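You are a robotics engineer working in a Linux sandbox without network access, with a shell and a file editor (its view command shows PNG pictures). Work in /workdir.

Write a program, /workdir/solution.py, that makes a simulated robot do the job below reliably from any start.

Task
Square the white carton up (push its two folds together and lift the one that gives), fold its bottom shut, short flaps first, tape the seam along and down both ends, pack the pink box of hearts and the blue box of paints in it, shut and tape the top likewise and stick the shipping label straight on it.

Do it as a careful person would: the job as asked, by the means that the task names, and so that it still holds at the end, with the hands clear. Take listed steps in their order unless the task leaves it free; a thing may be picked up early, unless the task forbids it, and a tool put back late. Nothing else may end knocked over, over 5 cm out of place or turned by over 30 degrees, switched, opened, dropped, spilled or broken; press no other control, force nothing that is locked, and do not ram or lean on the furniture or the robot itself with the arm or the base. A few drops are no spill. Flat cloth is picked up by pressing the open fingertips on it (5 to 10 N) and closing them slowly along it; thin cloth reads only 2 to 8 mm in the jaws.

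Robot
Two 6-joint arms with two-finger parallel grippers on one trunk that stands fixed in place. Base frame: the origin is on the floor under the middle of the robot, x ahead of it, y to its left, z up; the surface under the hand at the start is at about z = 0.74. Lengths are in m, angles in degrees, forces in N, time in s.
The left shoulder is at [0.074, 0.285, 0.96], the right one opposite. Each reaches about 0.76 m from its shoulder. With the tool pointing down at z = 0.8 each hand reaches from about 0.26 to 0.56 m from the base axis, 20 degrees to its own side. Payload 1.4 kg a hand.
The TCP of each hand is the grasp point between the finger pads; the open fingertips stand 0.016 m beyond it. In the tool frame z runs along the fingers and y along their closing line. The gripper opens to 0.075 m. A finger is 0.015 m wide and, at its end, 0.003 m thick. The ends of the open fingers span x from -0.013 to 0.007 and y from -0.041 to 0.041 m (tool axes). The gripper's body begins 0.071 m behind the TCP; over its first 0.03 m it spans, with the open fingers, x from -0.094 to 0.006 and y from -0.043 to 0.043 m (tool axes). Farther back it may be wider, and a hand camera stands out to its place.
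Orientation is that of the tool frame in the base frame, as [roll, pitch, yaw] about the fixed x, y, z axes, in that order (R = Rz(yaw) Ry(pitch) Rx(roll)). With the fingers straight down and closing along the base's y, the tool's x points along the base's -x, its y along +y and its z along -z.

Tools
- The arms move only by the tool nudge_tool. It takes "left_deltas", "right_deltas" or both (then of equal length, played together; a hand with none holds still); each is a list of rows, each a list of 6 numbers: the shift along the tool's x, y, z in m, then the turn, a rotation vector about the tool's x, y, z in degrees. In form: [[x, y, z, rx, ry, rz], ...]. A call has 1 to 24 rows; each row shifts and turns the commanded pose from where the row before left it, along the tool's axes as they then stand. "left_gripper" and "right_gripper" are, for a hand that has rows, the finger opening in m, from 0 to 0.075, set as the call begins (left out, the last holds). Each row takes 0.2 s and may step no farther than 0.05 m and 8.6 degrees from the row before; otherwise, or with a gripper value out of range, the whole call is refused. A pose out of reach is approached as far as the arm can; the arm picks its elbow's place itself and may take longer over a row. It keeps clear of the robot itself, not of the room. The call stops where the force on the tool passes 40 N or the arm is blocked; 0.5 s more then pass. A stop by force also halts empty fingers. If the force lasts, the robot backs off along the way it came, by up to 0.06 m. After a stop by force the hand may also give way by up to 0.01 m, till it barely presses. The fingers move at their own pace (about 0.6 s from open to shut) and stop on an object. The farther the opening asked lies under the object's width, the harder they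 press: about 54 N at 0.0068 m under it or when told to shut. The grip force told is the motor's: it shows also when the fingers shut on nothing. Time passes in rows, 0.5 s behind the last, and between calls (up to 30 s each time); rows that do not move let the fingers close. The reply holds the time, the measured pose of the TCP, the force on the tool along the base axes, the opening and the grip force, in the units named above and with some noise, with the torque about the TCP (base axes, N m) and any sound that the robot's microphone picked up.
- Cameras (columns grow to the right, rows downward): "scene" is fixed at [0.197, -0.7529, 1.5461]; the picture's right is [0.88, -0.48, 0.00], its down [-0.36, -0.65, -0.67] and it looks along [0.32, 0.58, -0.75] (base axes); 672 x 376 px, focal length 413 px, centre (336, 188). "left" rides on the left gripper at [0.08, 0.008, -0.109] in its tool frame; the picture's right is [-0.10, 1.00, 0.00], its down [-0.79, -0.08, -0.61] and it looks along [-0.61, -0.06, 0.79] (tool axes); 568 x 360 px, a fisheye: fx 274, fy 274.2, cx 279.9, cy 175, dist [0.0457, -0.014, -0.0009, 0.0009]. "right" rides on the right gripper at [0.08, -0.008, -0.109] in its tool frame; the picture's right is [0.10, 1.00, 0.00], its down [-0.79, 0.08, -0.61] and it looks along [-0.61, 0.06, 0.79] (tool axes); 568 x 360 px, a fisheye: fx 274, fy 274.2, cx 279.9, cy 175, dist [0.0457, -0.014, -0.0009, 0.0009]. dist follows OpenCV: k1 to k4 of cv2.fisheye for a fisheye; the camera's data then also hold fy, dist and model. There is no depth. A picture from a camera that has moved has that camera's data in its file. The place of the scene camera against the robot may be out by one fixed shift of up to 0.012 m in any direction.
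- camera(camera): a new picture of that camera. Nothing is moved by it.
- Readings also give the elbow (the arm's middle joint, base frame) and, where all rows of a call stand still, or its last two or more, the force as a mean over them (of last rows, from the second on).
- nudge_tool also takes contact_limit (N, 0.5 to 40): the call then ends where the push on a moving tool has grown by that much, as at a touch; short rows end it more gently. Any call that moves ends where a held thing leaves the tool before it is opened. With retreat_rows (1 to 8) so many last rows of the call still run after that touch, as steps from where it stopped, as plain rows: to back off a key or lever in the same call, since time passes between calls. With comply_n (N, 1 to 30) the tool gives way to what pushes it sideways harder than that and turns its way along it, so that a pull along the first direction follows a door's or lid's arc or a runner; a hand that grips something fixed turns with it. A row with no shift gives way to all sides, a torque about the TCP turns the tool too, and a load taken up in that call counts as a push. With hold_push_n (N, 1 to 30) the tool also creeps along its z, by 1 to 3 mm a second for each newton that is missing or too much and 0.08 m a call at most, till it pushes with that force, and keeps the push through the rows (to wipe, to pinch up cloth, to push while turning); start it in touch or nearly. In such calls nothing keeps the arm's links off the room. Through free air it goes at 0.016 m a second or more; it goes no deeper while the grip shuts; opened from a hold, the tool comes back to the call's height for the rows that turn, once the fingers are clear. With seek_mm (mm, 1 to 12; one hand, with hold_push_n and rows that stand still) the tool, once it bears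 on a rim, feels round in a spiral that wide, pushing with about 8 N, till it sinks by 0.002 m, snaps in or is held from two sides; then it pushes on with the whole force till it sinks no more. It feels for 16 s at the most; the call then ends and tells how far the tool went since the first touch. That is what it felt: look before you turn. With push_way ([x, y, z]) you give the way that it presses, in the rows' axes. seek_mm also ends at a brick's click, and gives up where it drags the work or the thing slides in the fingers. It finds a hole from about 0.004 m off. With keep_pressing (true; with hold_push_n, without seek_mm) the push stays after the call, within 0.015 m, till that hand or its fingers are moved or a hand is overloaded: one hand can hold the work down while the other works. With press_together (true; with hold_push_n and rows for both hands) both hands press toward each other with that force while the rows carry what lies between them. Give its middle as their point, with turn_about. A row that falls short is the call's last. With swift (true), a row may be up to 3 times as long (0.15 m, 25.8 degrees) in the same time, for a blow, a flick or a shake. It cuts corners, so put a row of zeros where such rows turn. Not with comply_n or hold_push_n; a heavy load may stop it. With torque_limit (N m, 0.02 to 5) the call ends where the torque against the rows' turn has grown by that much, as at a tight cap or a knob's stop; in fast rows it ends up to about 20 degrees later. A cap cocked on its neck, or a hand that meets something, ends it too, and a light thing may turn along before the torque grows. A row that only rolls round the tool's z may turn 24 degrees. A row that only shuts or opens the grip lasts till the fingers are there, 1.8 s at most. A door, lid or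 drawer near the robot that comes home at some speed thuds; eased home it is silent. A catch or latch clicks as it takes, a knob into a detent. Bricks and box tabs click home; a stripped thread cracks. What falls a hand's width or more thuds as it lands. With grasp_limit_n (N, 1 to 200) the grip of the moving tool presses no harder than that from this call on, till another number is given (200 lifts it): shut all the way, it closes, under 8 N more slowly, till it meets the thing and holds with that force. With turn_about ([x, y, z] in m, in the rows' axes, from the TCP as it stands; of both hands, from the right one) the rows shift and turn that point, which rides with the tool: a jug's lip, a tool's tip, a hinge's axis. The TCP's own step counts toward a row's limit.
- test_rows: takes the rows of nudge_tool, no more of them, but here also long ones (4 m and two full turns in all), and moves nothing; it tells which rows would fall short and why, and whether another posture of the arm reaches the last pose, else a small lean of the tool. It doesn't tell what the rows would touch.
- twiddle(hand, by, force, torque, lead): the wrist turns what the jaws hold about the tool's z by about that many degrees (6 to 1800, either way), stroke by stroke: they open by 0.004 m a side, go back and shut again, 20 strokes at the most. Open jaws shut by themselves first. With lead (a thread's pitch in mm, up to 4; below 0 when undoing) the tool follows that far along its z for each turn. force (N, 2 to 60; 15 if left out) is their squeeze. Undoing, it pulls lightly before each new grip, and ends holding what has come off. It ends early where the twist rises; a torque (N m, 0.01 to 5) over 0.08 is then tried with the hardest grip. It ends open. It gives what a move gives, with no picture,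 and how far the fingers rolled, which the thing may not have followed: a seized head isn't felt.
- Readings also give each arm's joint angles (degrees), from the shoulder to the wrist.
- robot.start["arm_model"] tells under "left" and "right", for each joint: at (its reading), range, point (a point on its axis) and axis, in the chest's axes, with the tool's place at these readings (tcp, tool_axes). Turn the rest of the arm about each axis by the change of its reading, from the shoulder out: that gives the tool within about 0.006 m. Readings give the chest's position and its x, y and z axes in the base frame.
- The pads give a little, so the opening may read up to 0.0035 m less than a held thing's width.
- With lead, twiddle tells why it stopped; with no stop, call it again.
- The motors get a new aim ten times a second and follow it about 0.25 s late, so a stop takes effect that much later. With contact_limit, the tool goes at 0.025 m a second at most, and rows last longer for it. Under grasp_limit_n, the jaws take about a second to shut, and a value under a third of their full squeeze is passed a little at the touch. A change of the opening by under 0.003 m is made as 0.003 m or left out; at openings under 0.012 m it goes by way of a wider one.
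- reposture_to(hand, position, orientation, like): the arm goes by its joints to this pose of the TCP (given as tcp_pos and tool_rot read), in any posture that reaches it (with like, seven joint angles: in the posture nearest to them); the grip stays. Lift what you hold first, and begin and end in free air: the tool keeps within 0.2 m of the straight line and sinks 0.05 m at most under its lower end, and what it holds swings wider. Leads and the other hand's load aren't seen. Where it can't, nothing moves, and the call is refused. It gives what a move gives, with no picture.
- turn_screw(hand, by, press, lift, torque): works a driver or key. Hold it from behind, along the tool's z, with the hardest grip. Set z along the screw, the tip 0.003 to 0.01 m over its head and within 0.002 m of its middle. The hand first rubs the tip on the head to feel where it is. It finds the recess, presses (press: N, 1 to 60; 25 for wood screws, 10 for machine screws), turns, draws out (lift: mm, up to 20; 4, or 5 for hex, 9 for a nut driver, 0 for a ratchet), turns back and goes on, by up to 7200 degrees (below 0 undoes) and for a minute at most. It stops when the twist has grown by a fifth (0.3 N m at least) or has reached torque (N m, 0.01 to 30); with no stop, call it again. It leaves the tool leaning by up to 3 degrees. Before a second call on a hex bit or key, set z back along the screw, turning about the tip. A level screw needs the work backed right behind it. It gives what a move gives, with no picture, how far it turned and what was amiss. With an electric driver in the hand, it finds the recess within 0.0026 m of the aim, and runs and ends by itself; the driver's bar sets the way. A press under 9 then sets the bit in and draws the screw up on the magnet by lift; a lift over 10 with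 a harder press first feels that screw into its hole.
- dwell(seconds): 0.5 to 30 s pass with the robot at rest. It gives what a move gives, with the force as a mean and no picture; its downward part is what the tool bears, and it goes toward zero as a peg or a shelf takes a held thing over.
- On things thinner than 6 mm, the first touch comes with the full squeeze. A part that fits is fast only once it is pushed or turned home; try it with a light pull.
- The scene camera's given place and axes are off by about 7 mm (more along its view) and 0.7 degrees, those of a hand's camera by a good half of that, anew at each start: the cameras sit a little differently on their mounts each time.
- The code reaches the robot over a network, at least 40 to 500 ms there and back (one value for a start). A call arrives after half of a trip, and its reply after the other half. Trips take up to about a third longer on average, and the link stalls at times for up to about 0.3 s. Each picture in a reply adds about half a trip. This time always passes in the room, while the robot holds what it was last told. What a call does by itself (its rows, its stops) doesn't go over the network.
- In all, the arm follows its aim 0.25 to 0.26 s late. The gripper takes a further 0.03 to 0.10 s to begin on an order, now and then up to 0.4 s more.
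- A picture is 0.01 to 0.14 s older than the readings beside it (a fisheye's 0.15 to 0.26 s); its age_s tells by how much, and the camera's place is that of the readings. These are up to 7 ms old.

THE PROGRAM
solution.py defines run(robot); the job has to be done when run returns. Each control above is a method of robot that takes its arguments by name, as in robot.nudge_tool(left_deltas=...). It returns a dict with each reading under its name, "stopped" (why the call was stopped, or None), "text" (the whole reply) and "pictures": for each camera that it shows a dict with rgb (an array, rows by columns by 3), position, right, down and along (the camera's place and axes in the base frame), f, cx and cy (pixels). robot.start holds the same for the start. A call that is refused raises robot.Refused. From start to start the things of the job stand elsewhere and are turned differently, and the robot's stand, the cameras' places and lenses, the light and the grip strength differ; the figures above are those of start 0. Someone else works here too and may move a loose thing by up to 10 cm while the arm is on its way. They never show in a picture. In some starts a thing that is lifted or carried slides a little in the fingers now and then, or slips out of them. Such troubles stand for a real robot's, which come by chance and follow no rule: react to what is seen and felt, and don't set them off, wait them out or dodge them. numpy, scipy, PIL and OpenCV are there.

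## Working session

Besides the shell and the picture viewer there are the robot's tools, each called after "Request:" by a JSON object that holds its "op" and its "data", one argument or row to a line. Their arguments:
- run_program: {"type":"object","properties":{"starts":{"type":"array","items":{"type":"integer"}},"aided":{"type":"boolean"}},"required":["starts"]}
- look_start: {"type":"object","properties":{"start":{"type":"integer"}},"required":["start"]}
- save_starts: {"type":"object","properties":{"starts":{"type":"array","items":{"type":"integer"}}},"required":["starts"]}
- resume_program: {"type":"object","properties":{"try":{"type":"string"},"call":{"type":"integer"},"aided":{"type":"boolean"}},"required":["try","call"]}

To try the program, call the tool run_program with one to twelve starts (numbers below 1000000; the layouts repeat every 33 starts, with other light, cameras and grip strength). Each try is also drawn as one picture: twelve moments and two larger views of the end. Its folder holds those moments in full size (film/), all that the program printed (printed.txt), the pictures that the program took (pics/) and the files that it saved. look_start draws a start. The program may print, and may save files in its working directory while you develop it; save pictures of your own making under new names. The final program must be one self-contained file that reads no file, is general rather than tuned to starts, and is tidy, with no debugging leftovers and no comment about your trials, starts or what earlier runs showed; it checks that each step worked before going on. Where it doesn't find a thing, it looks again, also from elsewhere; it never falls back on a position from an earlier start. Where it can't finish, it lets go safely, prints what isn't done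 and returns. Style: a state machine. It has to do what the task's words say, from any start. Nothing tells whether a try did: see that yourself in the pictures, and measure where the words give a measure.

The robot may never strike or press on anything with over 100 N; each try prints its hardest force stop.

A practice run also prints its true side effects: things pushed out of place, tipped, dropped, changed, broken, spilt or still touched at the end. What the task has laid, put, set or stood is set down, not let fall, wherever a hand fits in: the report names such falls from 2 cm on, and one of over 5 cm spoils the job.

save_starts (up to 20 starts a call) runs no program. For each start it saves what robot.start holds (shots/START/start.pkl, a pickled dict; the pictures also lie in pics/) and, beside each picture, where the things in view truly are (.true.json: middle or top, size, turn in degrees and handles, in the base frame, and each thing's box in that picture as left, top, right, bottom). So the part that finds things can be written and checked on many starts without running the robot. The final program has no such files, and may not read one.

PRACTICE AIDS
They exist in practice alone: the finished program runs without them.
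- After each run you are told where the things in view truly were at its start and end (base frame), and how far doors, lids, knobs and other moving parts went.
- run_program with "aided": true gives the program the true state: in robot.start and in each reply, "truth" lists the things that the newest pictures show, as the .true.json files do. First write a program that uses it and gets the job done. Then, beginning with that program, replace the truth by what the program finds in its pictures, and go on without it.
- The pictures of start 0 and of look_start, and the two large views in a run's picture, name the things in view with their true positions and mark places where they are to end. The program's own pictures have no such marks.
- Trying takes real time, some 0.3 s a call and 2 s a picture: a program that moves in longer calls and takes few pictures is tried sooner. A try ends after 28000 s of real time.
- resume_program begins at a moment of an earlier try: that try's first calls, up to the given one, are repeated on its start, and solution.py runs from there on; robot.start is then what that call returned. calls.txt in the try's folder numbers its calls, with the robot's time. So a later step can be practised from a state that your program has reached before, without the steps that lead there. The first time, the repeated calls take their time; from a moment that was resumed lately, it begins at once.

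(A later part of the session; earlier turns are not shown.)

```bash
cd /workdir && cat src/j_closing.py
```

```text
# ---------------------------------------------------------------- folding and taping

class Folding:
    """Folds the upper flaps in. The walls give more easily than the flaps, so a hand always steadies them."""

    def __init__(self, scene):
        self.scene, self.rig = scene, scene.rig
        self.left, self.right = self.rig.left, self.rig.right

    @staticmethod
    def pad(R, way, gap):
        """The tip of the finger whose pad faces along a way."""
        return TIP - np.sign(way @ R[:, 1]) * gap / 2 * Y

    def push_flap(self, arm, hinge, way, R):
        """Folds a short flap with a finger's pad, while the other hand bears against the push."""
        at, other = self.pad(R, way, 0.06), self.rig.other(arm)
        hold = other.aim

        def both(angle):
            push = 4.5 * min(1, 0.3 + angle / 30) * (cos(angle) * way - sin(angle) * Z)
            return {arm.name: Aim(hinge + 0.05 * (sin(angle) * way + cos(angle) * Z), R, at, push),
                    other.name: hold.pushing(hold.force - 3 * np.clip(min(angle / 15, 1.2 * cos(angle)), 0, 1) * way)}

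        self.rig.move(**{arm.name: Aim(hinge - 0.02 * way + 0.052 * Z, R, at)}, jaws={arm.name: 0.06})
        for angles in np.array_split(np.linspace(0, 112, 13), 3):
            self.rig.move(**in_step(*map(both, angles)), gain=0.3)
        end = arm.here(at)
        self.rig.move(**{arm.name: [end.by(0.02 * Z), replace(end, p=at_height(end.p, hinge[2] + 0.06))],
                         other.name: hold}, free=True)

    @staticmethod
    def end_hinges(carton):
        """The hinges of the short flaps, each with the way the hand is turned there."""
        forward = tool(carton.state[2] + 90, 20)
        return [(carton.at(side * (HALF_LENGTH - CARD / 2), 0, -0.004), R)
                for side, R in ((-1, turn(carton.v, -22) @ forward), (1, forward @ turn(Y, -8)))]

    def hover(self, carton):
        (left_hinge, left_R), (right_hinge, right_R) = self.end_hinges(carton)
        self.rig.travel(Aim(left_hinge + 0.095 * Z - 0.02 * carton.u, left_R, self.pad(left_R, carton.u, 0.06)),
                        Aim(right_hinge + 0.095 * Z, right_R), jaws=dict.fromkeys(SIDES, 0.06))

    def short_flaps(self, carton):
        rig, u = self.rig, carton.u
        (left_hinge, left_R), (right_hinge, right_R) = self.end_hinges(carton)
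        pinch = Aim(right_hinge + 0.035 * Z, right_R)
        self.hover(carton)
        rig.move(right=pinch, times=2)
        rig.grip(right=0)
        rig.move(right=pinch.pushing(-3 * Z), gain=0)
        self.push_flap(self.left, left_hinge, u, left_R)
        stop = Aim(left_hinge - 0.004 * u - 0.015 * Z, left_R)
        rig.move(left=[stop.by(0.065 * Z - 0.036 * u), stop.by(-0.021 * u)], jaws={'left': 0}, free=True)
        rig.move(left=stop)
        rig.move(right=pinch.by(0.01 * Z), gain=0, jaws={'right': 0.06}, still=4)
        self.push_flap(self.right, right_hinge, -u, right_R)
        rig.move([stop.by(0.005 * Z - 0.026 * u), stop.by(0.075 * Z - 0.046 * u)], pinch.by(0.055 * Z + 0.04 * u),
                 free=True)

    @staticmethod
    def straddle(carton, name, roll, gap, inset=0.014, up=0.0, press=0.0):
        """Jaws round the end of a long flap, the inner finger on the short flap. Rolling them folds the long one."""
        side, tilt = SIDES[name], 68
        roll = max(roll, 15) if name == 'right' else roll
        level = tool(azimuth(side * carton.u) + 0.15 * roll * (name == 'left'), tilt)
        at = vec(0.007, -np.sign(side * carton.v @ level[:, 1]) * gap / 2, 0.016 - 0.035 / sin(tilt))
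        return Aim(carton.at(-side * LENGTH / 2, side * (0.071 - inset), up - 0.002 + 0.008 * sin(roll)),
                   level @ turn(Z, roll), at, -press * Z, Z if press > 3 else None)

    def long_flaps(self, carton):
        """Folds both long flaps so far that they hold the short ones down when they have sprung back.

        That twists the carton on the table a little; gives how it is to be expected.
        """
        rig = self.rig

        def both(*arguments, **options):
            return [self.straddle(carton, name, *arguments, **options) for name in SIDES]

        above = both(0, 0.05, 0.025, 0.045)
        rig.travel(*(aim.back(0.02).by(0.055 * Z) for aim in above), jaws=dict.fromkeys(SIDES, 0.05))
        rig.move(*(aim.back(0.02).by(0.045 * Z) for aim in above))
        rig.move(*above)
        rig.move(*both(0, 0.05, 0.025, press=3), gain=0.3)
        rig.move(*both(0, 0.05, 0.025, press=7), gain=0.5)
        rig.move(*both(0, 0.022, press=7), jaws=dict.fromkeys(SIDES, 0.022), gain=0.5)
        for roll, gap, inset in ((20, 0.022, 0.014), (40, 0.028, 0.017), (58, 0.032, 0.018), (74, 0.032, 0.021),
                                 (86, 0.026, 0.029)):
            rig.move(*both(roll, gap, inset, press=8), gain=0.4, jaws=dict.fromkeys(SIDES, gap))
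        for arm in rig.arms.values():
            arm.trim = np.zeros(6)
        rig.move(*both(60, 0.046, 0.03, 0.008), jaws=dict.fromkeys(SIDES, 0.046), gain=0.3)
        rig.move(*([aim.back(0.055), aim.back(0.06).by(0.05 * Z)] for aim in both(52, 0.046, 0.028, 0.008)), free=True)
        return replace(carton, state=np.r_[carton.state[:4] + vec(0, 0, 5, 0), HALF_IN])

    @staticmethod
    def behind_flap(carton, name, angle, out=0.0):
        """Shut fingertips on the outside of a long flap that stands at an angle."""
        side = SIDES[name]
        way = side * carton.v
        outward = sin(angle) * Z - cos(angle) * way
        hinge = carton.at(-side * 0.03 * (max(angle, 40) - 30) / 60, -side * WIDTH / 2)
        return Aim(hinge + 0.052 * (sin(angle) * way + cos(angle) * Z) + (0.005 + out) * outward,
                   tool(azimuth(side * carton.u), 52), force=-(out == 0) * min(angle / 12, 6) * outward)

    def press_long_flaps(self, carton):
        """Each hand pushes a long flap right down, against the push of the other, so that both stay nearly shut."""
        rig, start = self.rig, min(carton.flaps[2:].min(), 40)

        def both(angle, out=0.0, up=0.0):
            return {name: arm.eased(self.behind_flap(carton, name, angle, out).by(up * Z)) for name, arm in rig.arms.items()}

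        rig.travel(**both(start, 0.016, 0.035), jaws=dict.fromkeys(SIDES, 0))
        rig.move(**both(start, 0.012))
        for angles in np.array_split(np.linspace(start, 92, 12), 4):
            rig.move(**in_step(*map(both, angles)), gain=0.3, step=0.015)
        rig.move(**in_step(both(70, 0.006), both(45, 0.012), both(45, 0.05)), free=True)

    def clasp(self, carton):
        """The left fingertips straddle both long flaps and press them shut."""
        rig = self.rig

        def hold(up, press=0.0):
            across = carton.slot.mean() * min(up / 0.06, 1)
            return Aim(carton.at(-0.024, across, up), tool(carton.state[2], 45), force=-press * Z)

        rig.travel(right=rest('right').by(-0.1 * Y))
        rig.travel(left=hold(0.095), jaws={'left': OPEN})
        rig.move(left=hold(0.07), times=2)
        rig.move(left=hold(0.03, 3), gain=0.2)
        for up, press, gap in ((0.02, 6, 0.06), (0.008, 9, 0.044)):
            rig.move(left=hold(up, press), jaws={'left': gap}, gain=0)
        rig.move(left=hold(0.005).pushing(-14 * Z, Z), gain=0, times=2)
        if self.left.point()[2] > carton.rim[2] + 0.02:
            raise Setback('the long flaps do not go down')

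    def unclasp(self):
        self.rig.move(left=self.left.here().by(0.09 * Z), jaws={'left': OPEN}, free=True)


ROLLER_RADIUS, TAPE_DOWN = 0.013, 0.054
ROLLER_AT_WALL = HALF_LENGTH + ROLLER_RADIUS
LEAST_TAPE = vec(0.034, 0.18, 0.034)


class Taping:
    """Runs the gun's roller up the right wall, along the seam and down the left wall of the shut carton.

    The arms cross at the left wall. A choice says how: the slant of the grip, the gun's last pitch,
    and the place (along, across) and turn (bearing, tilt, roll) of the left fingertips that hold the carton down.
    """

    def __init__(self, scene, choice):
        self.rig, self.carton = scene.rig, scene.carton
        self.left, self.right = self.rig.left, self.rig.right
        self.slant, self.pitch = choice[:2]
        self.hold = Aim(self.carton.at(*choice[2:4], 0.003), tool(self.carton.state[2] + choice[4], *choice[5:]))
        self.grip = gun_grasp(ZERO, self.slant, True).R

    @classmethod
    def planned(cls, scene):
        choice, _ = refine(lambda trial: -cls(scene, trial).leeway(), vec(0, 82, 0.02, -0.03, 30, 26, -60),
                           vec(-12, 76, -0.02, -0.045, -10, 10, -90), vec(18, 85, 0.05, 0.01, 80, 31, 0), scene.rig.random)
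        return cls(scene, choice)

    def leeway(self):
        """How well the joints keep in their range and the arms clear of all else; 1 is enough."""
        left, right, wall = self.left, self.right, ROLLER_AT_WALL
        alone = [self.roller(*pose) for pose in ((wall + 0.02, -0.06, -15), (0.06, 0.015, -12), (-0.06, 0.015, 40),
                                                 (-0.14, -0.05, 26))]
        crossed = [self.roller(-0.1, 0.012, self.pitch, (-1, -6)), self.roller(-wall - 0.004, -0.016, self.pitch),
                   self.roller(0.008 - wall, -TAPE_DOWN, self.pitch, (5, -1.5))]
        rights, lefts = ([arm.angles(aim) for aim in aims] for arm, aims in ((right, crossed), (left, [self.hold])))
        rights += [right.motor_angles(q, aim) + right.offset for q, aim in zip(rights, crossed)]
        lefts += [left.motor_angles(lefts[0], self.hold.pushing(-13 * Z)) + left.offset]
        taper = right.as_read(np.array(rights), 0.022)
        gun = np.array([placed(GRIPS['gun'].load.spheres, aim.tcp, aim.R @ self.grip.T) for aim in crossed])
        terms = vec(right.margin(*alone, *crossed) / 4, left.margin(self.hold) / 4,
                    (sphere_gap(left.as_read(np.array(lefts), 0)[:, None], taper).min() + 0.004) / 0.012,
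                    sphere_gap(left.spheres(lefts[0], 0), gun).min() / 0.012,
                    (self.rig.room(taper, ['carton', 'gun']).min() + 0.022) / 0.012,
                    (self.rig.room(gun, ['carton', 'gun']).min() + 0.005) / 0.008)
        return -np.log(np.exp(-2 * terms).sum()) / 2

    def roller(self, along, up, pitch, push=(0, 0), soft=None):
        """The roller's middle by the carton's rim. The gun points down, pitched toward the right."""
        u = self.carton.u
        gun = frame(-self.carton.v, sin(pitch) * u - cos(pitch) * Z)
        return Aim(self.carton.at(along, 0, up), gun @ self.grip, GUN_ROLLER @ self.grip, push[0] * u + push[1] * Z, soft)

    def roll(self, *arguments, gain=0.5, **options):
        """Moves the roller slowly; tells where it has got to, along the seam and above the rim."""
        self.rig.move(right=self.roller(*arguments, **options), gain=gain, step=0.008, angle=4)
        return np.array([self.carton.u, Z]) @ (self.right.point(self.right.aim.at) - self.carton.rim)

    def up_right_wall(self):
        """The roller is already rising as it meets the wall, since rolling back would cut the tape."""
        u, wall = self.carton.u, ROLLER_AT_WALL
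        self.rig.travel(right=self.roller(wall + 0.055, -0.04, -15))
        for out, below in ((0.025, 0.014), (0.02, 0.012), (0.012, 0.006)):
            self.roll(wall + out, -TAPE_DOWN - below, -15)
        self.roll(wall, -TAPE_DOWN + 0.004, -15, (-5, 0), gain=0.2)
        for up in (-0.032, -0.014):
            along, _ = self.roll(wall, up, -15, (-5, 0), u, gain=0.3)
        self.roll(along, -0.008, -15, (-1.5, 0), gain=0.3)
        if not any(self.roll(along, 0.018, -15, (0, 1), gain=0.7)[1] > 0.014 for _ in range(4)):
            raise Setback('the roller does not get over the rim')
        self.roll(along - 0.02, 0.018, -15, (-1, 0))
        self.roll(along - 0.025, 0.015, -15, (0, -10), gain=0.3)
        self.roll(0.06, 0.015, -12, (-1.5, -10), Z)

    def along_seam(self):
        here = self.left.here()
        self.rig.move(left=[here.by(0.02 * Z), here.by(0.04 * Z - 0.15 * self.carton.u)], free=True)
        self.rig.travel(left=aside('left'), jaws={'left': 0})
        for along, pitch in ((0.03, -5), (-0.005, 5), (-0.035, 20), (-0.06, 40), (-0.078, 60), (-0.086, self.pitch)):
            self.roll(along, 0.015, pitch, (-1.5, -10 if pitch < 50 else -7), Z)

    def down_left_wall(self):
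        rig, hold, pitch, wall, u = self.rig, self.hold, self.pitch, ROLLER_AT_WALL, self.carton.u
        rig.travel(left=hold.by(0.03 * Z))
        rig.move(left=hold.by(0.012 * Z))
        rig.move(left=hold.pushing(-5 * Z), gain=0)
        rig.move(left=self.left.here().pushing(-2 * u - 13 * Z), gain=0)
        top = (self.right.point(self.right.aim.at) - self.carton.rim)[2]
        for goal in np.arange(-0.094, -0.14, -0.006):
            along, up = self.roll(goal, top, pitch, (-1, -5), gain=0)
            if up < top - 0.005:
                break
        if not any(self.roll(min(along, -wall), -0.016, pitch, (0, -0.5), gain=0.4)[1] < -0.009 for _ in range(4)):
            raise Setback('the roller does not get over the rim')
        for goal, push in ((-0.022, 3), (-0.028, 5), (-0.04, 5), (-0.05, 5), (-TAPE_DOWN, 5)):
            along, up = self.roll(-wall, goal, pitch, (push, -1.5), u, gain=0.3)
            if up > goal + 0.02:
                raise Setback('the roller does not get down the wall')
        self.roll(along, up, pitch, (0, -1), gain=0)
        rig.move(left=hold.by(0.03 * Z), free=True)
        rig.travel(left=aside('left'))
        return along

    def cut(self, along):
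        """Pitches the blade against the tape, then takes the gun away."""
        self.rig.heard = ''
        self.rig.move(right=[self.roller(along - 0.004, -TAPE_DOWN, pitch) for pitch in (60, 45, 30)], free=True)
        for out, up in ((0.02, -0.05), (0.02, 0.06), (0.05, 0.11)):
            if up < 0.1 or 'snap' not in self.rig.heard:
                self.rig.move(right=self.roller(along - out, up, 26), free=True)
        if 'snap' not in self.rig.heard:
            raise Setback('the tape is not cut')

    def lay(self):
        self.up_right_wall()
        self.along_seam()
        self.cut(self.down_left_wall())
```

```bash
cd /workdir && cat src/z_job.py
```

```text
# ---------------------------------------------------------------- the job

STEPS = ['carton squared up', 'bottom taped', 'boxes packed', 'top taped', 'label stuck on', 'gun put back']
MOST_TRIES, MOST_VISITS = 5, 24
CLASPABLE = 0.068  # the widest slot between the long flaps that the open jaws can straddle


class Job:
    """The state machine. Each state is a method that does a step, checks it and names the next state."""

    def __init__(self, robot):
        self.rig = Rig(robot)
        self.left, self.right = self.rig.left, self.rig.right
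        self.scene = Scene(self.rig)
        self.boxes, self.gun = Boxes(self.scene, 'left'), Gun(self.scene, 'right')
        self.handling, self.folding = Handling(self.scene), Folding(self.scene)
        self.labelling, self.taping = Labelling(self.scene), None
        self.done, self.abandoned = set(), False
        self.strips, self.visits, self.failures = Counter(), Counter(), Counter()

    def survey(self):
        self.scene.survey()
        return 'clear_work_place'

    def clear_work_place(self):
        awkward = [name for name in BOXES if self.boxes.is_in_the_way(name) or not self.boxes.lies_handy(name)]
        if not awkward:
            return 'place_sheet'
        self.boxes.shift(max(awkward, key=lambda name: self.scene.places[name][1]))
        return 'clear_work_place'

    def place_sheet(self):
        if self.handling.sheet_lies_well():
            return 'open_sheet'
        self.handling.slide_sheet(self.scene.sheet_goal())
        return 'place_sheet'

    def open_sheet(self):
        self.look_at_tube(self.handling.lift_fold())
        return 'square_up'

    def look_at_tube(self, expected):
        return self.scene.measure([expected], (0.008, 0.012, 3, 10, 0.1, 0.1, 0.1, 0.1), [self.right])

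    def square_up(self):
        corner = self.scene.carton.state[3]
        if corner < 10:
            self.scene.flatten()
            return 'place_sheet'
        if 76 < corner < 104:
            self.done.add('carton squared up')
            return 'stand_up'
        self.look_at_tube(self.handling.over_bend(self.scene.carton))
        return 'square_up'

    def look_at_carton(self, expected, flap_doubt=4, views=None):
        return self.scene.measure([expected], (0.012, 0.012, 5, 8, *[flap_doubt] * 4), [self.left, self.right], views)

    def look_from_above(self, expected):
        self.folding.hover(expected)
        return self.look_at_carton(expected)

    def stand_up(self):
        goal = self.handling.turning_place()
        if not self.lies_within(goal, 0.045, 12):
            self.look_at_tube(self.handling.shift(self.scene.carton, goal))
            return 'square_up'
        self.look_from_above(self.handling.stand_up(self.scene.carton))
        return 'close_carton'

    def lies_within(self, goal, distance, angle):
        off = self.scene.carton.state[:3] - goal
        return np.abs(off[:2]).max() < distance and abs(off[2]) < angle

    def close_carton(self):
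        """Picks the next step at the upper end, by how its flaps stand."""
        carton = self.scene.carton
        goal = self.handling.closing_place(carton.stance)
        if carton.flaps[2:].min() >= 36:
            self.taping = Taping.planned(self.scene)
            ready = self.lies_within(goal, 0.008, 2.5) or self.taping.leeway() > 1.4 and self.lies_within(goal, 0.03, 8)
            return 'take_gun' if ready else 'place_carton'
        if not self.lies_within(goal, 0.018, 6):
            return 'place_carton'
        if carton.flaps[2:].min() >= 14:
            one_down = carton.flaps[2:].max() > 42 and np.ptp(carton.slot) < CLASPABLE
            return 'clasp_long_flaps' if one_down else 'press_long_flaps'
        return 'fold_long_flaps' if carton.flaps[:2].min() > 40 else 'fold_short_flaps'

    def place_carton(self):
        carton = self.scene.carton
        self.look_from_above(self.handling.shift(carton, self.handling.closing_place(carton.stance)))
        return 'close_carton'

    def fold_short_flaps(self):
        self.folding.short_flaps(self.scene.carton)
        if self.look_at_carton(self.scene.carton.folded(SHORT_IN), 10).flaps[:2].min() < 40:
            raise Setback('a short flap has not stayed folded')
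        return 'close_carton'

    def fold_long_flaps(self):
        expected = self.folding.long_flaps(self.scene.carton)
        if self.look_at_carton(expected, 8).flaps[2:].min() < 14:
            raise Setback('a long flap has not stayed folded')
        return 'close_carton'

    def press_long_flaps(self):
        self.folding.press_long_flaps(self.scene.carton)
        if self.look_at_carton(self.scene.carton.folded(ALL_IN), 10).flaps[2:].max() < 36:
            raise Setback('the long flaps have not stayed down')
        return 'close_carton'

    def clasp_long_flaps(self):
        self.folding.clasp(self.scene.carton)
        self.folding.unclasp()
        if self.look_at_carton(self.scene.carton.folded(ALL_IN), 6).flaps[2:].min() < 36:
            raise Setback('a long flap has not stayed down')
        return 'close_carton'

    def take_gun(self):
        if not self.gun.lies_handy():
            self.gun.turn_round()
            return 'take_gun'
        self.folding.clasp(self.scene.carton)
        self.gun.take(self.taping.slant)
        return 'tape'

    def fetch_gun(self):
        """Lays the gun flat and handy again after a fall."""
        if self.gun.lies_flat():
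            with suppress(OutOfReach):
                self.gun.turn_round()
                return 'recover'
        Retrieval(self.scene).carry_out()
        return 'recover'

    def tape(self):
        self.taping.lay()
        self.gun.put_down()
        return 'check_tape'

    def check_tape(self):
        views = self.scene.views_of_ends([])
        carton = self.look_at_carton(self.scene.carton.folded(SHUT), 2, views)
        end = 'bottom' if carton.stance == 'bottom up' else 'top'
        lengths = tape_lengths(carton, views)
        if (lengths < LEAST_TAPE).any():
            lengths = tape_lengths(carton, self.scene.views_of_ends(views))
        print(f'Tape at the {end}, on the right wall, the seam and the left wall:', lengths.round(3), 'm')
        self.strips[end] += 1
        if (lengths < LEAST_TAPE).any():
            return 'give_up' if self.strips[end] == MOST_TRIES else 'close_carton'
        self.done.add(f'{end} taped')
        return 'turn_over' if end == 'bottom' else 'peel_label'

    def turn_over(self):
        goal = self.handling.turning_place()
        if not self.lies_within(goal, 0.022, 6):
            self.look_at_carton(self.handling.shift(self.scene.carton, goal))
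            return 'turn_over'
        self.look_from_above(self.handling.turn_over(self.scene.carton))
        return 'pack'

    def pack(self):
        if len(self.scene.packed) == len(PACKING_ORDER):
            self.done.add('boxes packed')
            self.look_from_above(self.scene.carton)
            return 'close_carton'
        name = PACKING_ORDER[len(self.scene.packed)]
        if not self.boxes.lies_handy(name):
            self.boxes.shift(name)
            return 'pack'
        self.boxes.pack(name)
        if not self.scene.in_carton(name, self.left):
            raise Setback(f'the {name} is not in the carton')
        return 'pack'

    def peel_label(self):
        place = self.labelling.better_place()
        if place:
            self.look_at_carton(self.handling.shift(self.scene.carton, vec(*place)), 2)
            return 'peel_label'
        self.labelling.peel()
        if self.labelling.on_feeder():
            self.left.load = None
            raise Setback('the label has stayed on its feeder')
        return 'lay_label'

    def lay_label(self):
        self.labelling.lay()
        return 'smooth_label'

    def smooth_label(self):
        self.labelling.smooth()
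        return 'check_label'

    def check_label(self):
        found = self.labelling.on_carton()
        if found is None:
            self.labelling.laid = False
            return 'peel_label' if self.labelling.on_feeder() else 'give_up'
        print('The label is turned by {} degrees and lies {:.3f} m from its goal.'.format(*found))
        if abs(found[0]) > STRAIGHT:
            return 'give_up'
        self.done.add('label stuck on')
        return 'put_gun_back'

    def put_gun_back(self):
        if not self.gun.lies_flat():
            return 'fetch_gun'
        if not self.gun.is_home():
            self.gun.put_back()
            return 'put_gun_back'
        self.done.add('gun put back')
        return 'finish'

    def finish(self):
        self.rig.draw_back()
        self.rig.travel(rest('left'), rest('right'), jaws=dict.fromkeys(SIDES, OPEN))
        return None

    def give_up(self):
        """Leaves the carton as it is and tidies up; if that is what fails, only lets go."""
        tidying, self.abandoned = self.abandoned or 'label stuck on' in self.done, True
        return 'let_go' if tidying or not self.scene.surveyed else 'recover'

    def let_go(self):
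        for action in (self.rig.draw_back, self.boxes.put_down, self.gun.put_down, self.finish):
            with suppress(*TROUBLES):
                action()

    def recover(self):
        """Takes the hands clear, sets down what they hold, and looks how things stand now."""
        self.rig.draw_back()
        if self.right.load:
            self.rig.travel(left=aside('left'))
        for carrier in (self.boxes, self.gun):
            carrier.put_down()
        if not self.scene.surveyed:
            return 'survey'
        self.rig.travel(rest('left'), rest('right'))
        self.scene.take_stock()
        return self.next_step()

    def next_step(self):
        carton, done = self.scene.carton, self.done
        gun_can_wait = 'top taped' in done and 'label stuck on' not in done and self.failures['fetch_gun'] > 1
        if not (gun_can_wait or self.gun.lies_flat() and (self.gun.is_home() or self.gun.lies_handy())):
            return 'fetch_gun'
        if self.abandoned or 'label stuck on' in done:
            return 'put_gun_back'
        if carton is None:
            return 'clear_work_place'
        if carton.stance == 'lying':
            return 'square_up'
        if carton.stance == 'bottom up' and 'bottom taped' in done:
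            return 'turn_over'
        if carton.stance == 'upright' and 'boxes packed' not in done:
            return 'pack'
        if 'top taped' in done:
            return 'lay_label' if self.left.load else 'smooth_label' if self.labelling.laid else 'peel_label'
        return 'check_tape' if carton.flaps[2:].min() > 75 else 'close_carton'

    def enter(self, state):
        return getattr(self, state)()

    def work(self, state='survey'):
        visits, failures = self.visits, self.failures
        while state:
            visits[state] += 1
            if visits[state] > MOST_VISITS or failures[state] >= MOST_TRIES:
                visits.clear()
                failures.clear()
                state = 'give_up'
            try:
                following = self.enter(state)
                failures[state] = 0
            except TROUBLES as trouble:
                print(f'{state}: {trouble}')
                if isinstance(trouble, Slipped) and trouble.name in GRIPS:
                    self.scene.places[trouble.name] = trouble.point * LEVEL
                failures[state] += 1
                following = 'recover'
            state = following
        missing = [step for step in STEPS if step not in self.done]
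        print('Not done: ' + ', '.join(missing) if missing else 'The job is done.')


def run(robot):
    Job(robot).work()
```

```bash
cd /workdir && cat src/i_opening.py; cat src/f_carton.py
```

```text
# ---------------------------------------------------------------- opening and moving the carton

SHEET_PRESS = 7
FRONT_CORNER = vec(-0.013, 0, 0.016)  # of the fingertips
SPAN = WIDTH + CARD / 2
LYING_CLAMP = (50, 15, -15)


def in_step(*poses):
    """Ways for both hands, from poses of both."""
    return {name: [pose[name] for pose in poses] for name in SIDES}


def clamp(side, middle, u, dip, splay, roll, out=0.0, force=0.0):
    """A shut hand points at its end wall, splayed toward a direction that dips below the horizontal."""
    inward, toward = side * u, cos(dip) * np.cross(Z, u) - sin(dip) * Z
    R = frame(cos(splay) * inward + sin(splay) * toward, toward) @ turn(Z, -side * roll)
    return Aim(middle - (HALF_LENGTH + out) * inward, R, force=force * (inward + 0.05 * Z))


class Handling:
    """Slides, opens, stands up and turns over the carton."""

    def __init__(self, scene):
        self.scene, self.rig = scene, scene.rig
        self.left, self.right = self.rig.left, self.rig.right

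    def sheet_lies_well(self, slack=0.0):
        off = self.scene.places['sheet'] - self.scene.sheet_goal()
        return (np.abs(off + 0.01 * X) < vec(0.02, 0.025, 6) + slack * vec(1, 1, 200)).all()

    def closing_place(self, stance):
        """Where both arms can fold and tape; nearer the robot, that is farther to the right."""
        x = self.scene.depth_of_work(vec(0.22, 0.16), -0.08, max(0.445, self.scene.front + 0.085))
        return vec(x, 0.35 * (x - 0.45) - (0.078 if stance == 'upright' else 0.06), 90 * (x - 0.45) - 86.5)

    def turning_place(self):
        return vec(self.scene.depth_of_work(vec(0.22, 0.26), 0, max(0.43, self.scene.front + 0.11)), 0, -90)

    def packing_place(self):
        return vec(max(0.38, self.scene.front + 0.065), 0.02, -90)

    def presses(self, arm, points):
        """Fingertips on the sheet at these points, as upright as the arm's reach allows, or None."""
        for lean in (5, 11, 17, 22):
            aims = [Aim(point, arm.leaning(point, lean)) for point in points]
            room = self.rig.room(arm.spheres(np.array([arm.solve(aim)[0] for aim in aims]), 0), self.rig.obstacles).min()
            if arm.margin(*aims, aims[0].by(0.03 * Z)) > 8 and room > 0.027 and \
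                    min(point[0] for point in points) > self.scene.front + 0.02:
                return aims
        return None

    def stroke(self, start, end):
        """Ways for the hands that take the sheet from one place to another; one hand cannot turn it."""
        places = np.linspace(start, end, 4)

        def way(arm, offset):
            return self.presses(arm, [at_height(place, TABLE + 0.009) + turn(Z, place[2] - start[2]) @ offset
                                      for place in places])

        across = 0.09 * heading(90 - (end[2] - start[2]) / 2)
        ways = {name: way(arm, arm.side * across) for name, arm in self.rig.arms.items()}
        if all(ways.values()):
            return ways
        for lead, (name, arm) in product((0, 0.04, 0.08), self.rig.arms.items()) if end[2] == start[2] else ():
            aims = way(arm, lead * unit((end - start) * LEVEL))
            if aims:
                return {name: aims}
        return None

    def next_stroke(self, goal):
        start = self.scene.places['sheet']
        points = outline(SHEET)

        def cost(end):
            way = np.array([posed(points, place) for place in np.linspace(start, end, 7)])
            room = self.scene.room(way, ['sheet']).min(1)
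            return (abs(wrap(end[2] - goal[2])) / 100 + norm((end - goal)[:2])
                    + 30 * np.maximum(min(0.012, room[0]) - room, 0).max())

        turning = np.clip(wrap(goal[2] - start[2]), -45, 45)
        ends = [vec(goal[0] + dx, goal[1] + dy, start[2] + share * turning) for dx, dy, share in
                product(np.arange(-0.06, 0.07, 0.03), np.arange(-0.12, 0.07, 0.03), (1, 0.5, 0))]
        for end in sorted(ends, key=cost):
            ways = self.stroke(start, end)
            if ways:
                return ways, end
        raise Setback('the flat carton is out of reach')

    def slide_sheet(self, goal):
        rig = self.rig

        def hover():
            ways, end = self.next_stroke(goal)
            rig.travel(**{name: ways[name][0].by(0.03 * Z) if name in ways else rest(name) for name in SIDES},
                       jaws=dict.fromkeys(SIDES, 0))
            return ways, end

        (ways, end), _ = self.scene.approach('sheet', hover, 0.015, rig.arms.values())
        rig.move(**{name: way[0].by(0.01 * Z) for name, way in ways.items()})
        rig.move(**{name: way[0].pushing(-SHEET_PRESS * Z) for name, way in ways.items()}, gain=0)
        rig.move(**{name: [aim.pushing(2 * unit(aim.p - way[0].p) - SHEET_PRESS * Z, Z) for aim in way[1:]]
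                    for name, way in ways.items()}, times=3, step=0.015)
        rig.move(**{name: rig.arms[name].here().by(0.06 * Z) for name in ways}, free=True)
        self.scene.note('sheet', end)
        self.scene.find('sheet', rig.arms.values())

    def stop(self, carton, tilt, out):
        """The left fingertips on the table beside the left fold."""
        return Aim(at_height(carton.at(-HALF_LENGTH - out), TABLE + 0.002), tool(carton.state[2], tilt, -90))

    def set_down(self, **aims):
        """Sets fingertips straight down on the table; gives where they stand."""
        self.rig.move(**{name: aim.by(0.007 * Z) for name, aim in aims.items()}, times=2)
        self.rig.move(**aims, gain=0)
        self.rig.move(**{name: aim.pushing(-3 * Z) for name, aim in aims.items()}, gain=0)
        return [self.rig.arms[name].here(aim.at) for name, aim in aims.items()]

    def hover_over_folds(self):
        if not self.sheet_lies_well(0.01):
            raise Setback('the flat carton has moved')
        place, tilt = self.scene.places['sheet'], 22
        tube = Carton('lying', np.r_[place - (WIDTH / 2) * heading(place[2]), 25, ALL_UP])
        stop = self.stop(tube, 38, 0.007)
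        poke = Aim(at_height(tube.at(HALF_LENGTH + WIDTH + 0.012), TABLE + 0.02 * sin(tilt)),
                   tool(place[2] + 180, tilt), FRONT_CORNER)
        self.rig.travel(stop.by(0.04 * Z), poke.by(0.04 * Z), jaws={'left': 0, 'right': 0.06})
        return tube, stop, poke

    def lift_fold(self):
        """Pushes the two folds together and lifts the right one. Gives the tube as it is to be expected."""
        rig = self.rig
        (tube, stop, poke), _ = self.scene.approach('sheet', self.hover_over_folds, 0.004, rig.arms.values())
        u, (stop, poke) = tube.u, self.set_down(left=stop, right=poke)
        rig.move(right=poke.by(0.001 * Z), gain=0)
        rig.move(stop.pushing(-3 * Z), poke.by(0.001 * Z - 0.02 * u).pushing(-2 * u), gain=0.3, step=0.01)
        rig.move(stop.pushing(5 * u - 3 * Z), self.right.aim.pushing(-8 * u, u), gain=0.3, times=2)
        hinge = self.right.point(FRONT_CORNER) - SPAN * u
        self.scene.forget('sheet')
        self.scene.note_carton(tube)
        for angle, push in ((3, 10), (5, 14), (7, 18), (11, 19), (18, 17), (28, 12), (42, 7), (58, 4), (76, 2.5)):
            outward, onward = cos(angle) * u + sin(angle) * Z, cos(angle) * Z - sin(angle) * u
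            rig.move(stop.pushing(max(push * cos(angle) - 2, 0) * u - 3 * Z),
                     Aim(hinge + SPAN * outward, poke.R, poke.at, 0.7 * onward - push * outward, outward),
                     gain=0.4, step=0.012, angle=3)
        rig.move(stop, [replace(poke, p=hinge + radius * (cos(angle) * u + sin(angle) * Z))
                        for angle, radius in ((58, SPAN), (40, SPAN + 0.01), (32, SPAN + 0.05))], free=True)
        rig.move(left=stop.by(0.03 * Z - 0.02 * u), free=True)
        return tube

    def over_bend(self, tube):
        """Leans the tube over so far that it springs back square. The right jaws straddle its upper corner."""
        rig, u, start = self.rig, tube.u, tube.state[3]
        hinge, gap, tilt = at_height(tube.at(HALF_LENGTH - CARD / 2), TABLE + CARD / 2), 0.05, 30

        def corner(angle, out=0.0, press=0.0):
            behind = gap * (cos(tilt) + sin(tilt) * cos(max(angle, 60)) / sin(max(angle, 60)))
            p = hinge + SPAN * (cos(angle) * u + sin(angle) * Z) + (CARD / 2 + out - behind) * u
            return Aim(p + (0.006 * (press == 0) + out) * Z, tool(tube.state[2] + 180, tilt, 90), TIP + gap / 2 * Y,
                       -press * Z)

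        stop = self.stop(tube, 50, 0.006)
        rig.travel(stop.by(0.04 * Z - 0.02 * u), corner(start, 0.035), jaws={'left': 0, 'right': gap})
        stop = self.set_down(left=stop)[0].pushing(-3 * Z)
        rig.move(right=corner(start, 0.008))
        for angles in np.array_split(np.linspace(start, 108, 12), 3):
            rig.move(right=[corner(angle) for angle in angles], gain=0.5, step=0.015)
        rig.move(right=corner(110, press=3), gain=0.3)
        rig.move(left=[stop.pushing(ZERO).by(up * Z - out * u) for up, out in ((0.006, 0.012), (0.09, 0.125))], free=True)
        for angle in (120, 130, 137):
            rig.move(right=corner(angle, press=3), gain=0.4, step=0.012)
        rig.move(right=[corner(angle) for angle in (125, 110, 95, 80)] + [corner(76, 0.04)], free=True, step=0.02)
        return replace(tube, state=np.r_[tube.state[:3], 84, ALL_UP])

    def suited(self, arm, middles, axes, poses):
        """Poses of the clamp, changed as little as an arm needs on a way; they turn the carton just as far."""
        def changed(first_dip, last_dip, splay, roll):
            dips = np.linspace(first_dip, last_dip, len(poses))
            return poses + np.c_[dips, np.full(len(poses), splay), roll - dips]

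        def cost(change):
            aims = [clamp(arm.side, middles[k], axes[k], *pose) for k, pose in enumerate(changed(*change))
                    if k in (0, 1, len(poses) // 2, len(poses) - 2, len(poses) - 1)]
            room = self.rig.room(arm.spheres(np.array([arm.solve(aim)[0] for aim in aims]), 0), ['carton']).min()
            return max(11 - arm.margin(*aims), 0) / 4 + 100 * max(0.008 - room, 0) + norm(change / reach) / 2

        reach = vec(35, 35, 4, 50)
        poses = changed(*refine(cost, np.zeros(4), -reach, reach, self.rig.random)[0])
        if arm.margin(*(clamp(arm.side, *place, *pose) for *place, pose in zip(middles, axes, poses))) < -5:
            raise Setback('the carton is out of reach')
        return poses

    def tumble(self, carton, grasp, poses, goal, height, lift):
        """Lifts the carton by its end walls, turns it through poses of the clamp, and sets it down as the goal."""
        rig, landing, last = self.rig, at_height(goal.state, height), len(poses) + 1
        shares = np.r_[0, np.linspace(0, 1, len(poses)), 1][:, None]
        middles, axes = grasp + shares * (landing - grasp), unit(carton.u + shares * (goal.u - carton.u))
        middles[1:last, 2] = height + lift
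        poses = {name: self.suited(arm, middles, axes, np.vstack([poses[0], poses, poses[-1]]))
                 for name, arm in rig.arms.items()}

        def both(k, out, force=0.0, up=0.0, splay=0.0):
            return {name: clamp(side, middles[k] + up * Z, axes[k], *poses[name][k] + splay * Y, out, force)
                    for name, side in SIDES.items()}

        rig.travel(**both(0, 0.025, up=0.01, splay=10), jaws=dict.fromkeys(SIDES, 0))
        rig.move(**both(0, 0.01), times=2)
        for force in (3, 7):
            rig.move(**both(0, 0, force), gain=0)
        out = norm(self.left.point() - self.right.point()) / 2 - HALF_LENGTH
        if abs(out) > 0.012:
            raise Setback('the carton is not between the hands')
        self.scene.carton_to_be = goal
        rig.move(**both(1, out, 7), gain=0, step=0.015)
        for first in range(2, last, 5):
            rig.move(**in_step(*(both(k, out, 7) for k in range(first, min(first + 5, last)))), gain=0, step=0.015)
        for up in (0.012, -0.008):
            rig.move(**both(last, out, 7, up), gain=0, step=0.015)
        rig.move(**both(last, 0.01), free=True)
        rig.move(**in_step(both(last, 0.03), both(last, 0.05, up=0.03, splay=12)), free=True)
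        self.scene.carton_to_be = carton
        self.scene.note_carton(goal)
        return goal

    def stand_up(self, tube):
        """Stands the lying tube on its top flaps, which point away from the robot."""
        place = self.closing_place('bottom up')
        if place[0] > self.turning_place()[0] + 0.02:
            place = self.turning_place() - 0.04 * Y
        return self.tumble(tube, at_height(tube.at(HALF_WIDTH * cos(tube.state[3])), TABLE + HALF_WIDTH),
                           np.linspace(LYING_CLAMP, (65, 15, 61), 11), Carton('bottom up', np.r_[place, tube.state[3:]]),
                           TABLE + SHEET[1] / 2 + 0.002, 0.042)

    def turn_over(self, carton):
        return self.tumble(carton, carton.at(0, 0, -0.07), np.linspace((37, 15, 10), (70, 15, 153), 21),
                           Carton('upright', np.r_[self.packing_place(), 90, ALL_UP]), TABLE + 0.073, 0.082)

    def shift(self, carton, place):
        lying = carton.stance == 'lying'
        grasp = carton.at(0, 0, -HALF_WIDTH if lying else -0.03)
        return self.tumble(carton, grasp, np.full((2, 3), LYING_CLAMP if lying else (65, 15, 95)),
                           replace(carton, state=np.r_[place, carton.state[3:]]), grasp[2], 0.014)


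# ---------------------------------------------------------------- the opened carton

HALF_LENGTH, HALF_WIDTH = LENGTH / 2 + CARD, WIDTH / 2 + CARD
RIM_HEIGHT = {'lying': TABLE + 2 * HALF_WIDTH, 'bottom up': TABLE + LONG_FLAP + HEIGHT + 0.002,
              'upright': TABLE + HEIGHT + 0.003}
# How the four upper flaps stand at each stage of the closing.
ALL_UP, SHORT_IN, HALF_IN, ALL_IN, SHUT = vec((0, 0, 0, 0), (60, 60, 0, 0), (85, 85, 28, 28), (88, 88, 46, 46), (90,) * 4)


@dataclass
class Carton:
    """The carton as a tube: lying on its front wall, standing on its top flaps, or upright.

    Its state is x, y, the bearing of u (along the seam, to the robot's right), the angle from u to the end walls,
    and how far the upper flaps are folded in: right, left (the short ones), back and front (the long ones).
    """
    stance: str
    state: np.ndarray

    @property
    def u(self):
        return heading(self.state[2])

    @property
    def v(self):
        return heading(self.state[2] + 90)

    @property
    def rim(self):
        return at_height(self.state, RIM_HEIGHT[self.stance])

    @property
    def flaps(self):
        return self.state[4:]

    @property
    def slot(self):
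        """Where the edges of the back and the front flap lie across the seam."""
        return (HALF_WIDTH - LONG_FLAP * sin(self.flaps[2:])) * vec(1, -1)

    def at(self, along, across=0.0, up=0.0):
        return self.rim + along * self.u + across * self.v + up * Z

    def folded(self, flaps):
        return replace(self, state=np.r_[self.state[:4], flaps])

    def variants(self):
        """The ways it may be after a step that was broken off."""
        if self.stance == 'lying':
            return [replace(self, state=np.r_[self.state[:3], corner, ALL_UP]) for corner in (4, 25, 50, 70, 88, 110)]
        return [self.folded(flaps) for flaps in (ALL_UP, SHORT_IN * vec(0, 1, 0, 0), SHORT_IN, HALF_IN, ALL_IN, SHUT)]

    def strip(self, start, end):
        """Rows of points across the carton, along a line between two places given from the middle of its rim."""
        return self.rim + np.linspace(start, end, 50)[:, None] + np.linspace(-0.056, 0.056, 15)[:, None] * self.v

    def shape(self, state):
        long, short = HALF_LENGTH * X, HALF_WIDTH * heading(state[3])
        walls = [(long, short, SHORT_FLAP, CARD), (-long, -short, SHORT_FLAP, CARD),
                 (short, -long, LONG_FLAP, 0), (-short, long, LONG_FLAP, 0)]
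        faces, depth = [], HEIGHT + 0.003
        for (middle, half, flap, drop), fold in zip(walls, state[4:]):
            inward, hinge = unit(np.cross(Z, half)), half - 0.006 * unit(half) * (0.6 + drop / CARD)
            faces += [quad(middle - drop * Z, half, (drop - depth) * Z),
                      quad(middle - drop * Z, hinge, flap * (cos(fold) * Z + sin(fold) * inward))]
            if self.stance != 'upright':
                faces.append(quad(middle - depth * Z, hinge, (drop - flap + 0.001) * Z))
        if self.stance == 'upright':
            faces.append(quad(-short - depth * Z, long, 2 * short))
        if self.stance == 'lying':
            return posed((faces + short + depth / 2 * Z) @ turn(X, -90) + TABLE * Z, state)
        return posed(faces + RIM_HEIGHT[self.stance] * Z, state)


def unbroken_tape(views, strip, outward):
    """The share of a strip before the first gap in its tape, which is browner than the card on either side."""
    taped = np.zeros(len(strip), bool)
    for view in views:
        if unit(view.position - strip.mean((0, 1))) @ outward > 0.3:
            red, _, blue = np.moveaxis(view.sample(np.float32(view.rgb), view.project(strip)) + 6, -1, 0)
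            brown = np.where(view.shows(strip), np.log(red / blue), np.nan)
            taped |= brown[:, 6:9].min(1) > np.fmin.reduce(brown[:, [0, 1, -2, -1]], 1) + 0.22
    return np.argmax(np.r_[np.convolve(taped, np.ones(7), 'valid') == 0, np.zeros(6), 1]) / len(strip)


def tape_lengths(carton, views):
    """The length of tape down the right wall, along the seam and down the left wall."""
    end, down = HALF_LENGTH * carton.u, -0.08 * Z
    lines = [(end, end + down, carton.u), (0.96 * end, -0.96 * end, Z), (-end, down - end, -carton.u)]
    return vec(*(norm(b - a) * unbroken_tape(views, carton.strip(a, b), outward) for a, b, outward in lines))
```

```bash
cd /workdir && cat dryrun.py; cat ed.py; cat rs; grep -n "def aim_cost" -A22 src/g_scene.py; grep -n "def cheapest" -B3 -A10 src/*.py; grep -n "def inverse" -A32 src/a_geometry.py; grep -n "^LOWER\|^UPPER" src/a_geometry.py
```

```text
"kinematic dry run over true layouts"
from prog import *
import prog,pickle,lay,sys,time
np.set_printoptions(precision=3,suppress=True,linewidth=200)
F=pickle.load(open('found.pkl','rb'))
def layout(s):
    k=[r for r in F if r.endswith(f'start{s}')]
    if k: return F[k[0]]
    T=lay.load(s);c=T.get('white carton') or dict(centre=[0.47,-0.12,0],yaw=-100);tp={'sheet':vec(*(c['centre']+0.07*heading(c['yaw']))[:2],c['yaw'])}
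    for n,k in(('pink box','pink box of hearts'),('blue box','blue box of paints'),('label','shipping label')): tp[n]=vec(*T[k]['centre'][:2],T[k]['yaw']+90)
    g=T.get('red tape gun') or dict(centre=[c['centre'][0]+0.05,c['centre'][1]-0.35,0],yaw=10)
    tp['gun']=vec(*(g['centre']+turn(Z,g['yaw'])@vec(-0.057,-0.016,0))[:2],g['yaw'])
    fr=min(0.35,tp['label'][0]-0.36)
    return tp,(fr,min(0.54,tp['label'][1]+0.35)),Block(vec(fr+0.5,-0.2,TABLE),vec(0.14,0.44,0.54))
class Dry(Rig):
    worst=[]
    def send(s,poses,jaws,**k):
        rows={n:np.array([inverse(SIDES[n],*P)[0] for P in poses[n][::2]]) for n in poses}
        for n in poses:
            a=s.arms[n];a.q=a.angles(a.aim);a.p,a.R=a.pose(a.q);a.command=a.reading=(a.p,a.R)
        for n,g in jaws.items(): s.arms[n].gap=max(g,0.05 if k.get('grasp_limit_n')==15 else 0.021*('grasp_limit_n' in k))
        import traceback
        fr=[f for f in traceback.extract_stack() if f.filename.endswith('prog.py') and f.name not in('send','move','travel','grip','go','roll','<genexpr>')][-1]
        for n in poses:
            a=s.arms[n];sp=(a.spheres()[None] if a.aim.force.any() else a.spheres(np.vstack([rows[n][1:],a.q])))[:,6:];o={k:(b.distance(sp[...,:3])-sp[...,3]).min() for k,b in s.obstacles.items() if k not in('carton','sheet')}
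            o['table']+=0.012;o['arm']=sphere_gap(a.spheres(),s.other(a).spheres())-0.02
            s.log.append((f'{fr.name}:{fr.lineno}',n[0],a.margin(a.aim),o,min(rows[n][:,2].min(),a.q[2]),a.q[2]))
def make(s):
    class R: start=pickle.load(open(f'shots/{s}/start.pkl','rb'))
    job=Job(R);job.rig.__class__=Dry;job.rig.log=[];tp,tb,lf=layout(s);sc=job.scene;sc.front,sc.left_end=tb
    for n,p in tp.items(): sc.note(n,p)
    job.rig.obstacles['leaflet']=lf
    prog.Taping.cut=lambda s,a:s.rig.move(right=s.roller(a-0.05,0.11,26),free=True)
    sc.find=lambda n,*a,**k: sc.places[n]
    def measure(e,*a,**k): sc.note_carton(e[0]);return e[0]
    sc.surveyed=True;sc.in_carton=lambda n,a:sc.packed.append(n) or True;sc.views_of_ends=lambda v:[];sc.look_again=lambda *a:[];prog.shades=lambda *a:0;job.labelling.on_feeder=lambda:False;job.labelling.on_carton=lambda:(0,0);prog.tape_lengths=lambda c,v:vec(.05,.2,.05)
    sc.measure=measure
    return job
def report(job,skip=()):
    L=job.rig.log;m=min(L,key=lambda l:l[2]);o=f'margin {m[2]:.0f} {m[1]} {m[0]}'
    for k in sorted({k for l in L for k in l[3]}):
        c=[l for l in L if k in l[3] and not any(l[0].startswith(a) and k.startswith(b) for a,b in skip)]
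        if not c: continue
        m=min(c,key=lambda l:l[3][k])
        if m[3][k]<0.010: o+=f' | {k} {m[3][k]*1e3:.0f} {m[1]} {m[0]}'
    st={}
    for l in L:
        if l[4]<42: k=l[0].split(':')[0]+' '+l[1];st[k]=min(st.get(k,(99,99)),(round(l[4]),round(l[5])))
    return o+f' J3 {st}'
if __name__=='__main__':
  for s in map(int,sys.argv[2:]) if sys.argv[2:] else range(33):
    job=make(s);st='clear_work_place';seq=[];t=time.time()
    try:
        while st and st!=sys.argv[1] and len(seq)<60: seq.append(st);st=job.enter(st)
    except Setback as e: print('SETBACK',st,e)
    P=job.scene.places
    print(s,'%.0fs'%(time.time()-t),seq.count('clear_work_place')-1,seq.count('place_sheet')-1,np.round([job.scene.front,job.scene.left_end],2),*(P[k].round(2) for k in('sheet','pink box','blue box')),report(job,[('seize','pink'),('seize','blue'),('seize','gun'),('','table'),('peel','label')]))
def sub(f,a,b,n=1):
    f='/workdir/src/'+[x for x in __import__('os').listdir('/workdir/src') if x.startswith(f)][0];s=open(f).read();assert s.count(a)>=1,(f,a);open(f,'w').write(s.replace(a,b) if n==0 else s.replace(a,b,n))
def put(f,name,text):
    "replaces the function or method of that name"
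    import re
    f='/workdir/src/'+[x for x in __import__('os').listdir('/workdir/src') if x.startswith(f)][0];L=open(f).read().split('\n')
    i=[k for k,l in enumerate(L) if re.match(r'\s*(def|class) '+name+r'[(:]',l)];assert len(i)==1,(name,i);i=i[0];ind=len(L[i])-len(L[i].lstrip());j=i+1
    while j<len(L) and (not L[j].strip() or len(L[j])-len(L[j].lstrip())>ind): j+=1
    while not L[j-1].strip(): j-=1
    new=text.strip('\n').split('\n') if text else []
    if not new:
        while j<len(L) and not L[j].strip(): j+=1
    open(f,'w').write('\n'.join(L[:i]+new+L[j:]))
#!/bin/bash
# ./rs run call [extra go() arguments]
cat > solution.py <<F
import sys; sys.path.insert(0,'/workdir')
from ${M:-dev} import *
def run(robot): go(robot,${1:+resume=('$1',$2),}$3)
F
129:    def aim_cost(self, arm, aims, gap, ignore):
130-        """How badly aims suit an arm, by its joints' range and by the things that it comes near."""
131-        margin = arm.margin(*aims, aims[0].by(0.06 * Z))
132-        if margin < 3:
133-            return np.inf
134-        room = self.rig.room(arm.spheres(np.array([arm.angles(aim) for aim in aims]), gap), ignore).min()
135-        return max(12 - margin, 0) / 10 + 200 * max(0.008 - room, 0)
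136-
137-    def survey(self):
138-        rig, views = self.rig, []
139-        rig.obstacles['unknown'] = Block(vec(0.6, 0, TABLE), vec(0.9, 2, 0.18))
140-        for k, poses in enumerate(SURVEY):
141-            rig.travel(*map(pose_aim, poses))
142-            views += [rig.look(camera) for camera in [*SIDES] + ['scene'] * (k % 4 == 0)]
143-        rig.balance(views)
144-        marks = calibrate(rig, views)
145-        self.front, self.left_end = find_table(views)
146-        for name in FINDERS:
147-            self.find(name, rig.arms.values(), views=views)
148-        self.forget('unknown')
149-        rig.obstacles['leaflet'] = find_leaflet(marks, [rig.obstacles[name] for name in FINDERS])
150-        self.surveyed = True
151-
src/a_geometry.py-113-    return Block(turn(Z, bearing) @ (local.min(0) + local.max(0)) / 2, np.ptp(local, axis=0), bearing)
src/a_geometry.py-114-
src/a_geometry.py-115-
src/a_geometry.py:116:def cheapest(plans, failure):
src/a_geometry.py-117-    """The plan with the least cost, which is its first item, without that cost."""
src/a_geometry.py-118-    best = min(plans, key=lambda plan: plan[0], default=[np.inf])
src/a_geometry.py-119-    if not np.isfinite(best[0]):
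src/a_geometry.py-120-        raise OutOfReach(failure)
src/a_geometry.py-121-    return best[1:]
src/a_geometry.py-122-
src/a_geometry.py-123-
src/a_geometry.py-124-def refine(cost, start, low, high, random):
src/a_geometry.py-125-    """The values between two bounds that cost least, sought by ever narrower random trials, and their cost."""
src/a_geometry.py-126-    best, spread = start, (high - low) / 6
190:def inverse(side, p, R):
191-    """Joint angles for a TCP pose, and how many degrees they are inside their range (below 0: outside)."""
192-    wrist = p - R @ WRIST_TO_TCP - shoulder(side)
193-    bearing = azimuth(wrist)
194-    out, across = heading(bearing), heading(bearing + 90)
195-    x, y, z = R.T
196-    pitch = wrap(np.degrees(np.arctan2(-z[2], z @ out)) - 90) + 90
197-    yaw = np.degrees(np.arcsin(np.clip(z @ across, -1, 1)))
198-    roll = np.degrees(np.arctan2(x @ across, y @ across))
199-    ahead, above = wrist @ out - 0.02 - WRIST_LINK * cos(pitch), wrist[2] + WRIST_LINK * sin(pitch)
200-    span, fore = np.hypot(ahead, above), np.hypot(FOREARM, ELBOW_STEP)
201-    bend = np.arccos(np.clip((span ** 2 - UPPER_ARM ** 2 - fore ** 2) / (2 * UPPER_ARM * fore), -1, 1))
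202-    q2 = np.degrees(np.arctan2(ahead, above) - np.arctan2(fore * np.sin(bend), UPPER_ARM + fore * np.cos(bend)))
203-    q3 = np.degrees(bend + np.arctan2(ELBOW_STEP, FOREARM))
204-    q = vec(-side * bearing, q2, q3, pitch - q2 - q3 + 90, 90 + side * yaw, -side * roll)
205-    return q, min((q - LOWER).min(), (UPPER - q).min(), 500 * (UPPER_ARM + fore - span))
206-
207-
208-def jacobian(side, q, point):
209-    """Shift of a point on the hand and turn of the hand, for a radian of each joint."""
210-    points, axes = linkage(side, q)[:2]
211-    return np.vstack([np.cross(axes, point - points).T, axes.T])
212-
213-
214-def hand_spheres(gap):
215-    parts = [beads((-0.044, 0, -0.11), (-0.044, 0, -0.17), 0.036, 3),
216-             beads((-0.004, -0.036, -0.074), (-0.004, 0.036, -0.074), 0.015, 4),
217-             beads((0.01, 0, -0.125), (0.07, 0, -0.12), 0.008, 4), [(0.087, 0, -0.118, 0.024)]]
218-    for sign in (1, -1):
219-        y = sign * gap / 2
220-        parts += [beads((0, y + sign * 0.002, 0.010), (0, y + sign * 0.005, -0.026), 0.008, 5),
221-                  beads((-0.001, y + sign * 0.008, -0.041), (-0.001, y + sign * 0.012, -0.057), 0.013, 2),
222-                  beads((-0.012, y + sign * 0.003, -0.002), (-0.065, y + sign * 0.008, -0.06), 0.008, 7),
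149:LOWER = vec(-148, -88, 2, -88, 2, -118)
150:UPPER = vec(173, 118, 175, 88, 178, 118)
151:UPPER_ARM, FOREARM, ELBOW_STEP, WRIST_LINK = 0.264, 0.245, 0.06, 0.074
```

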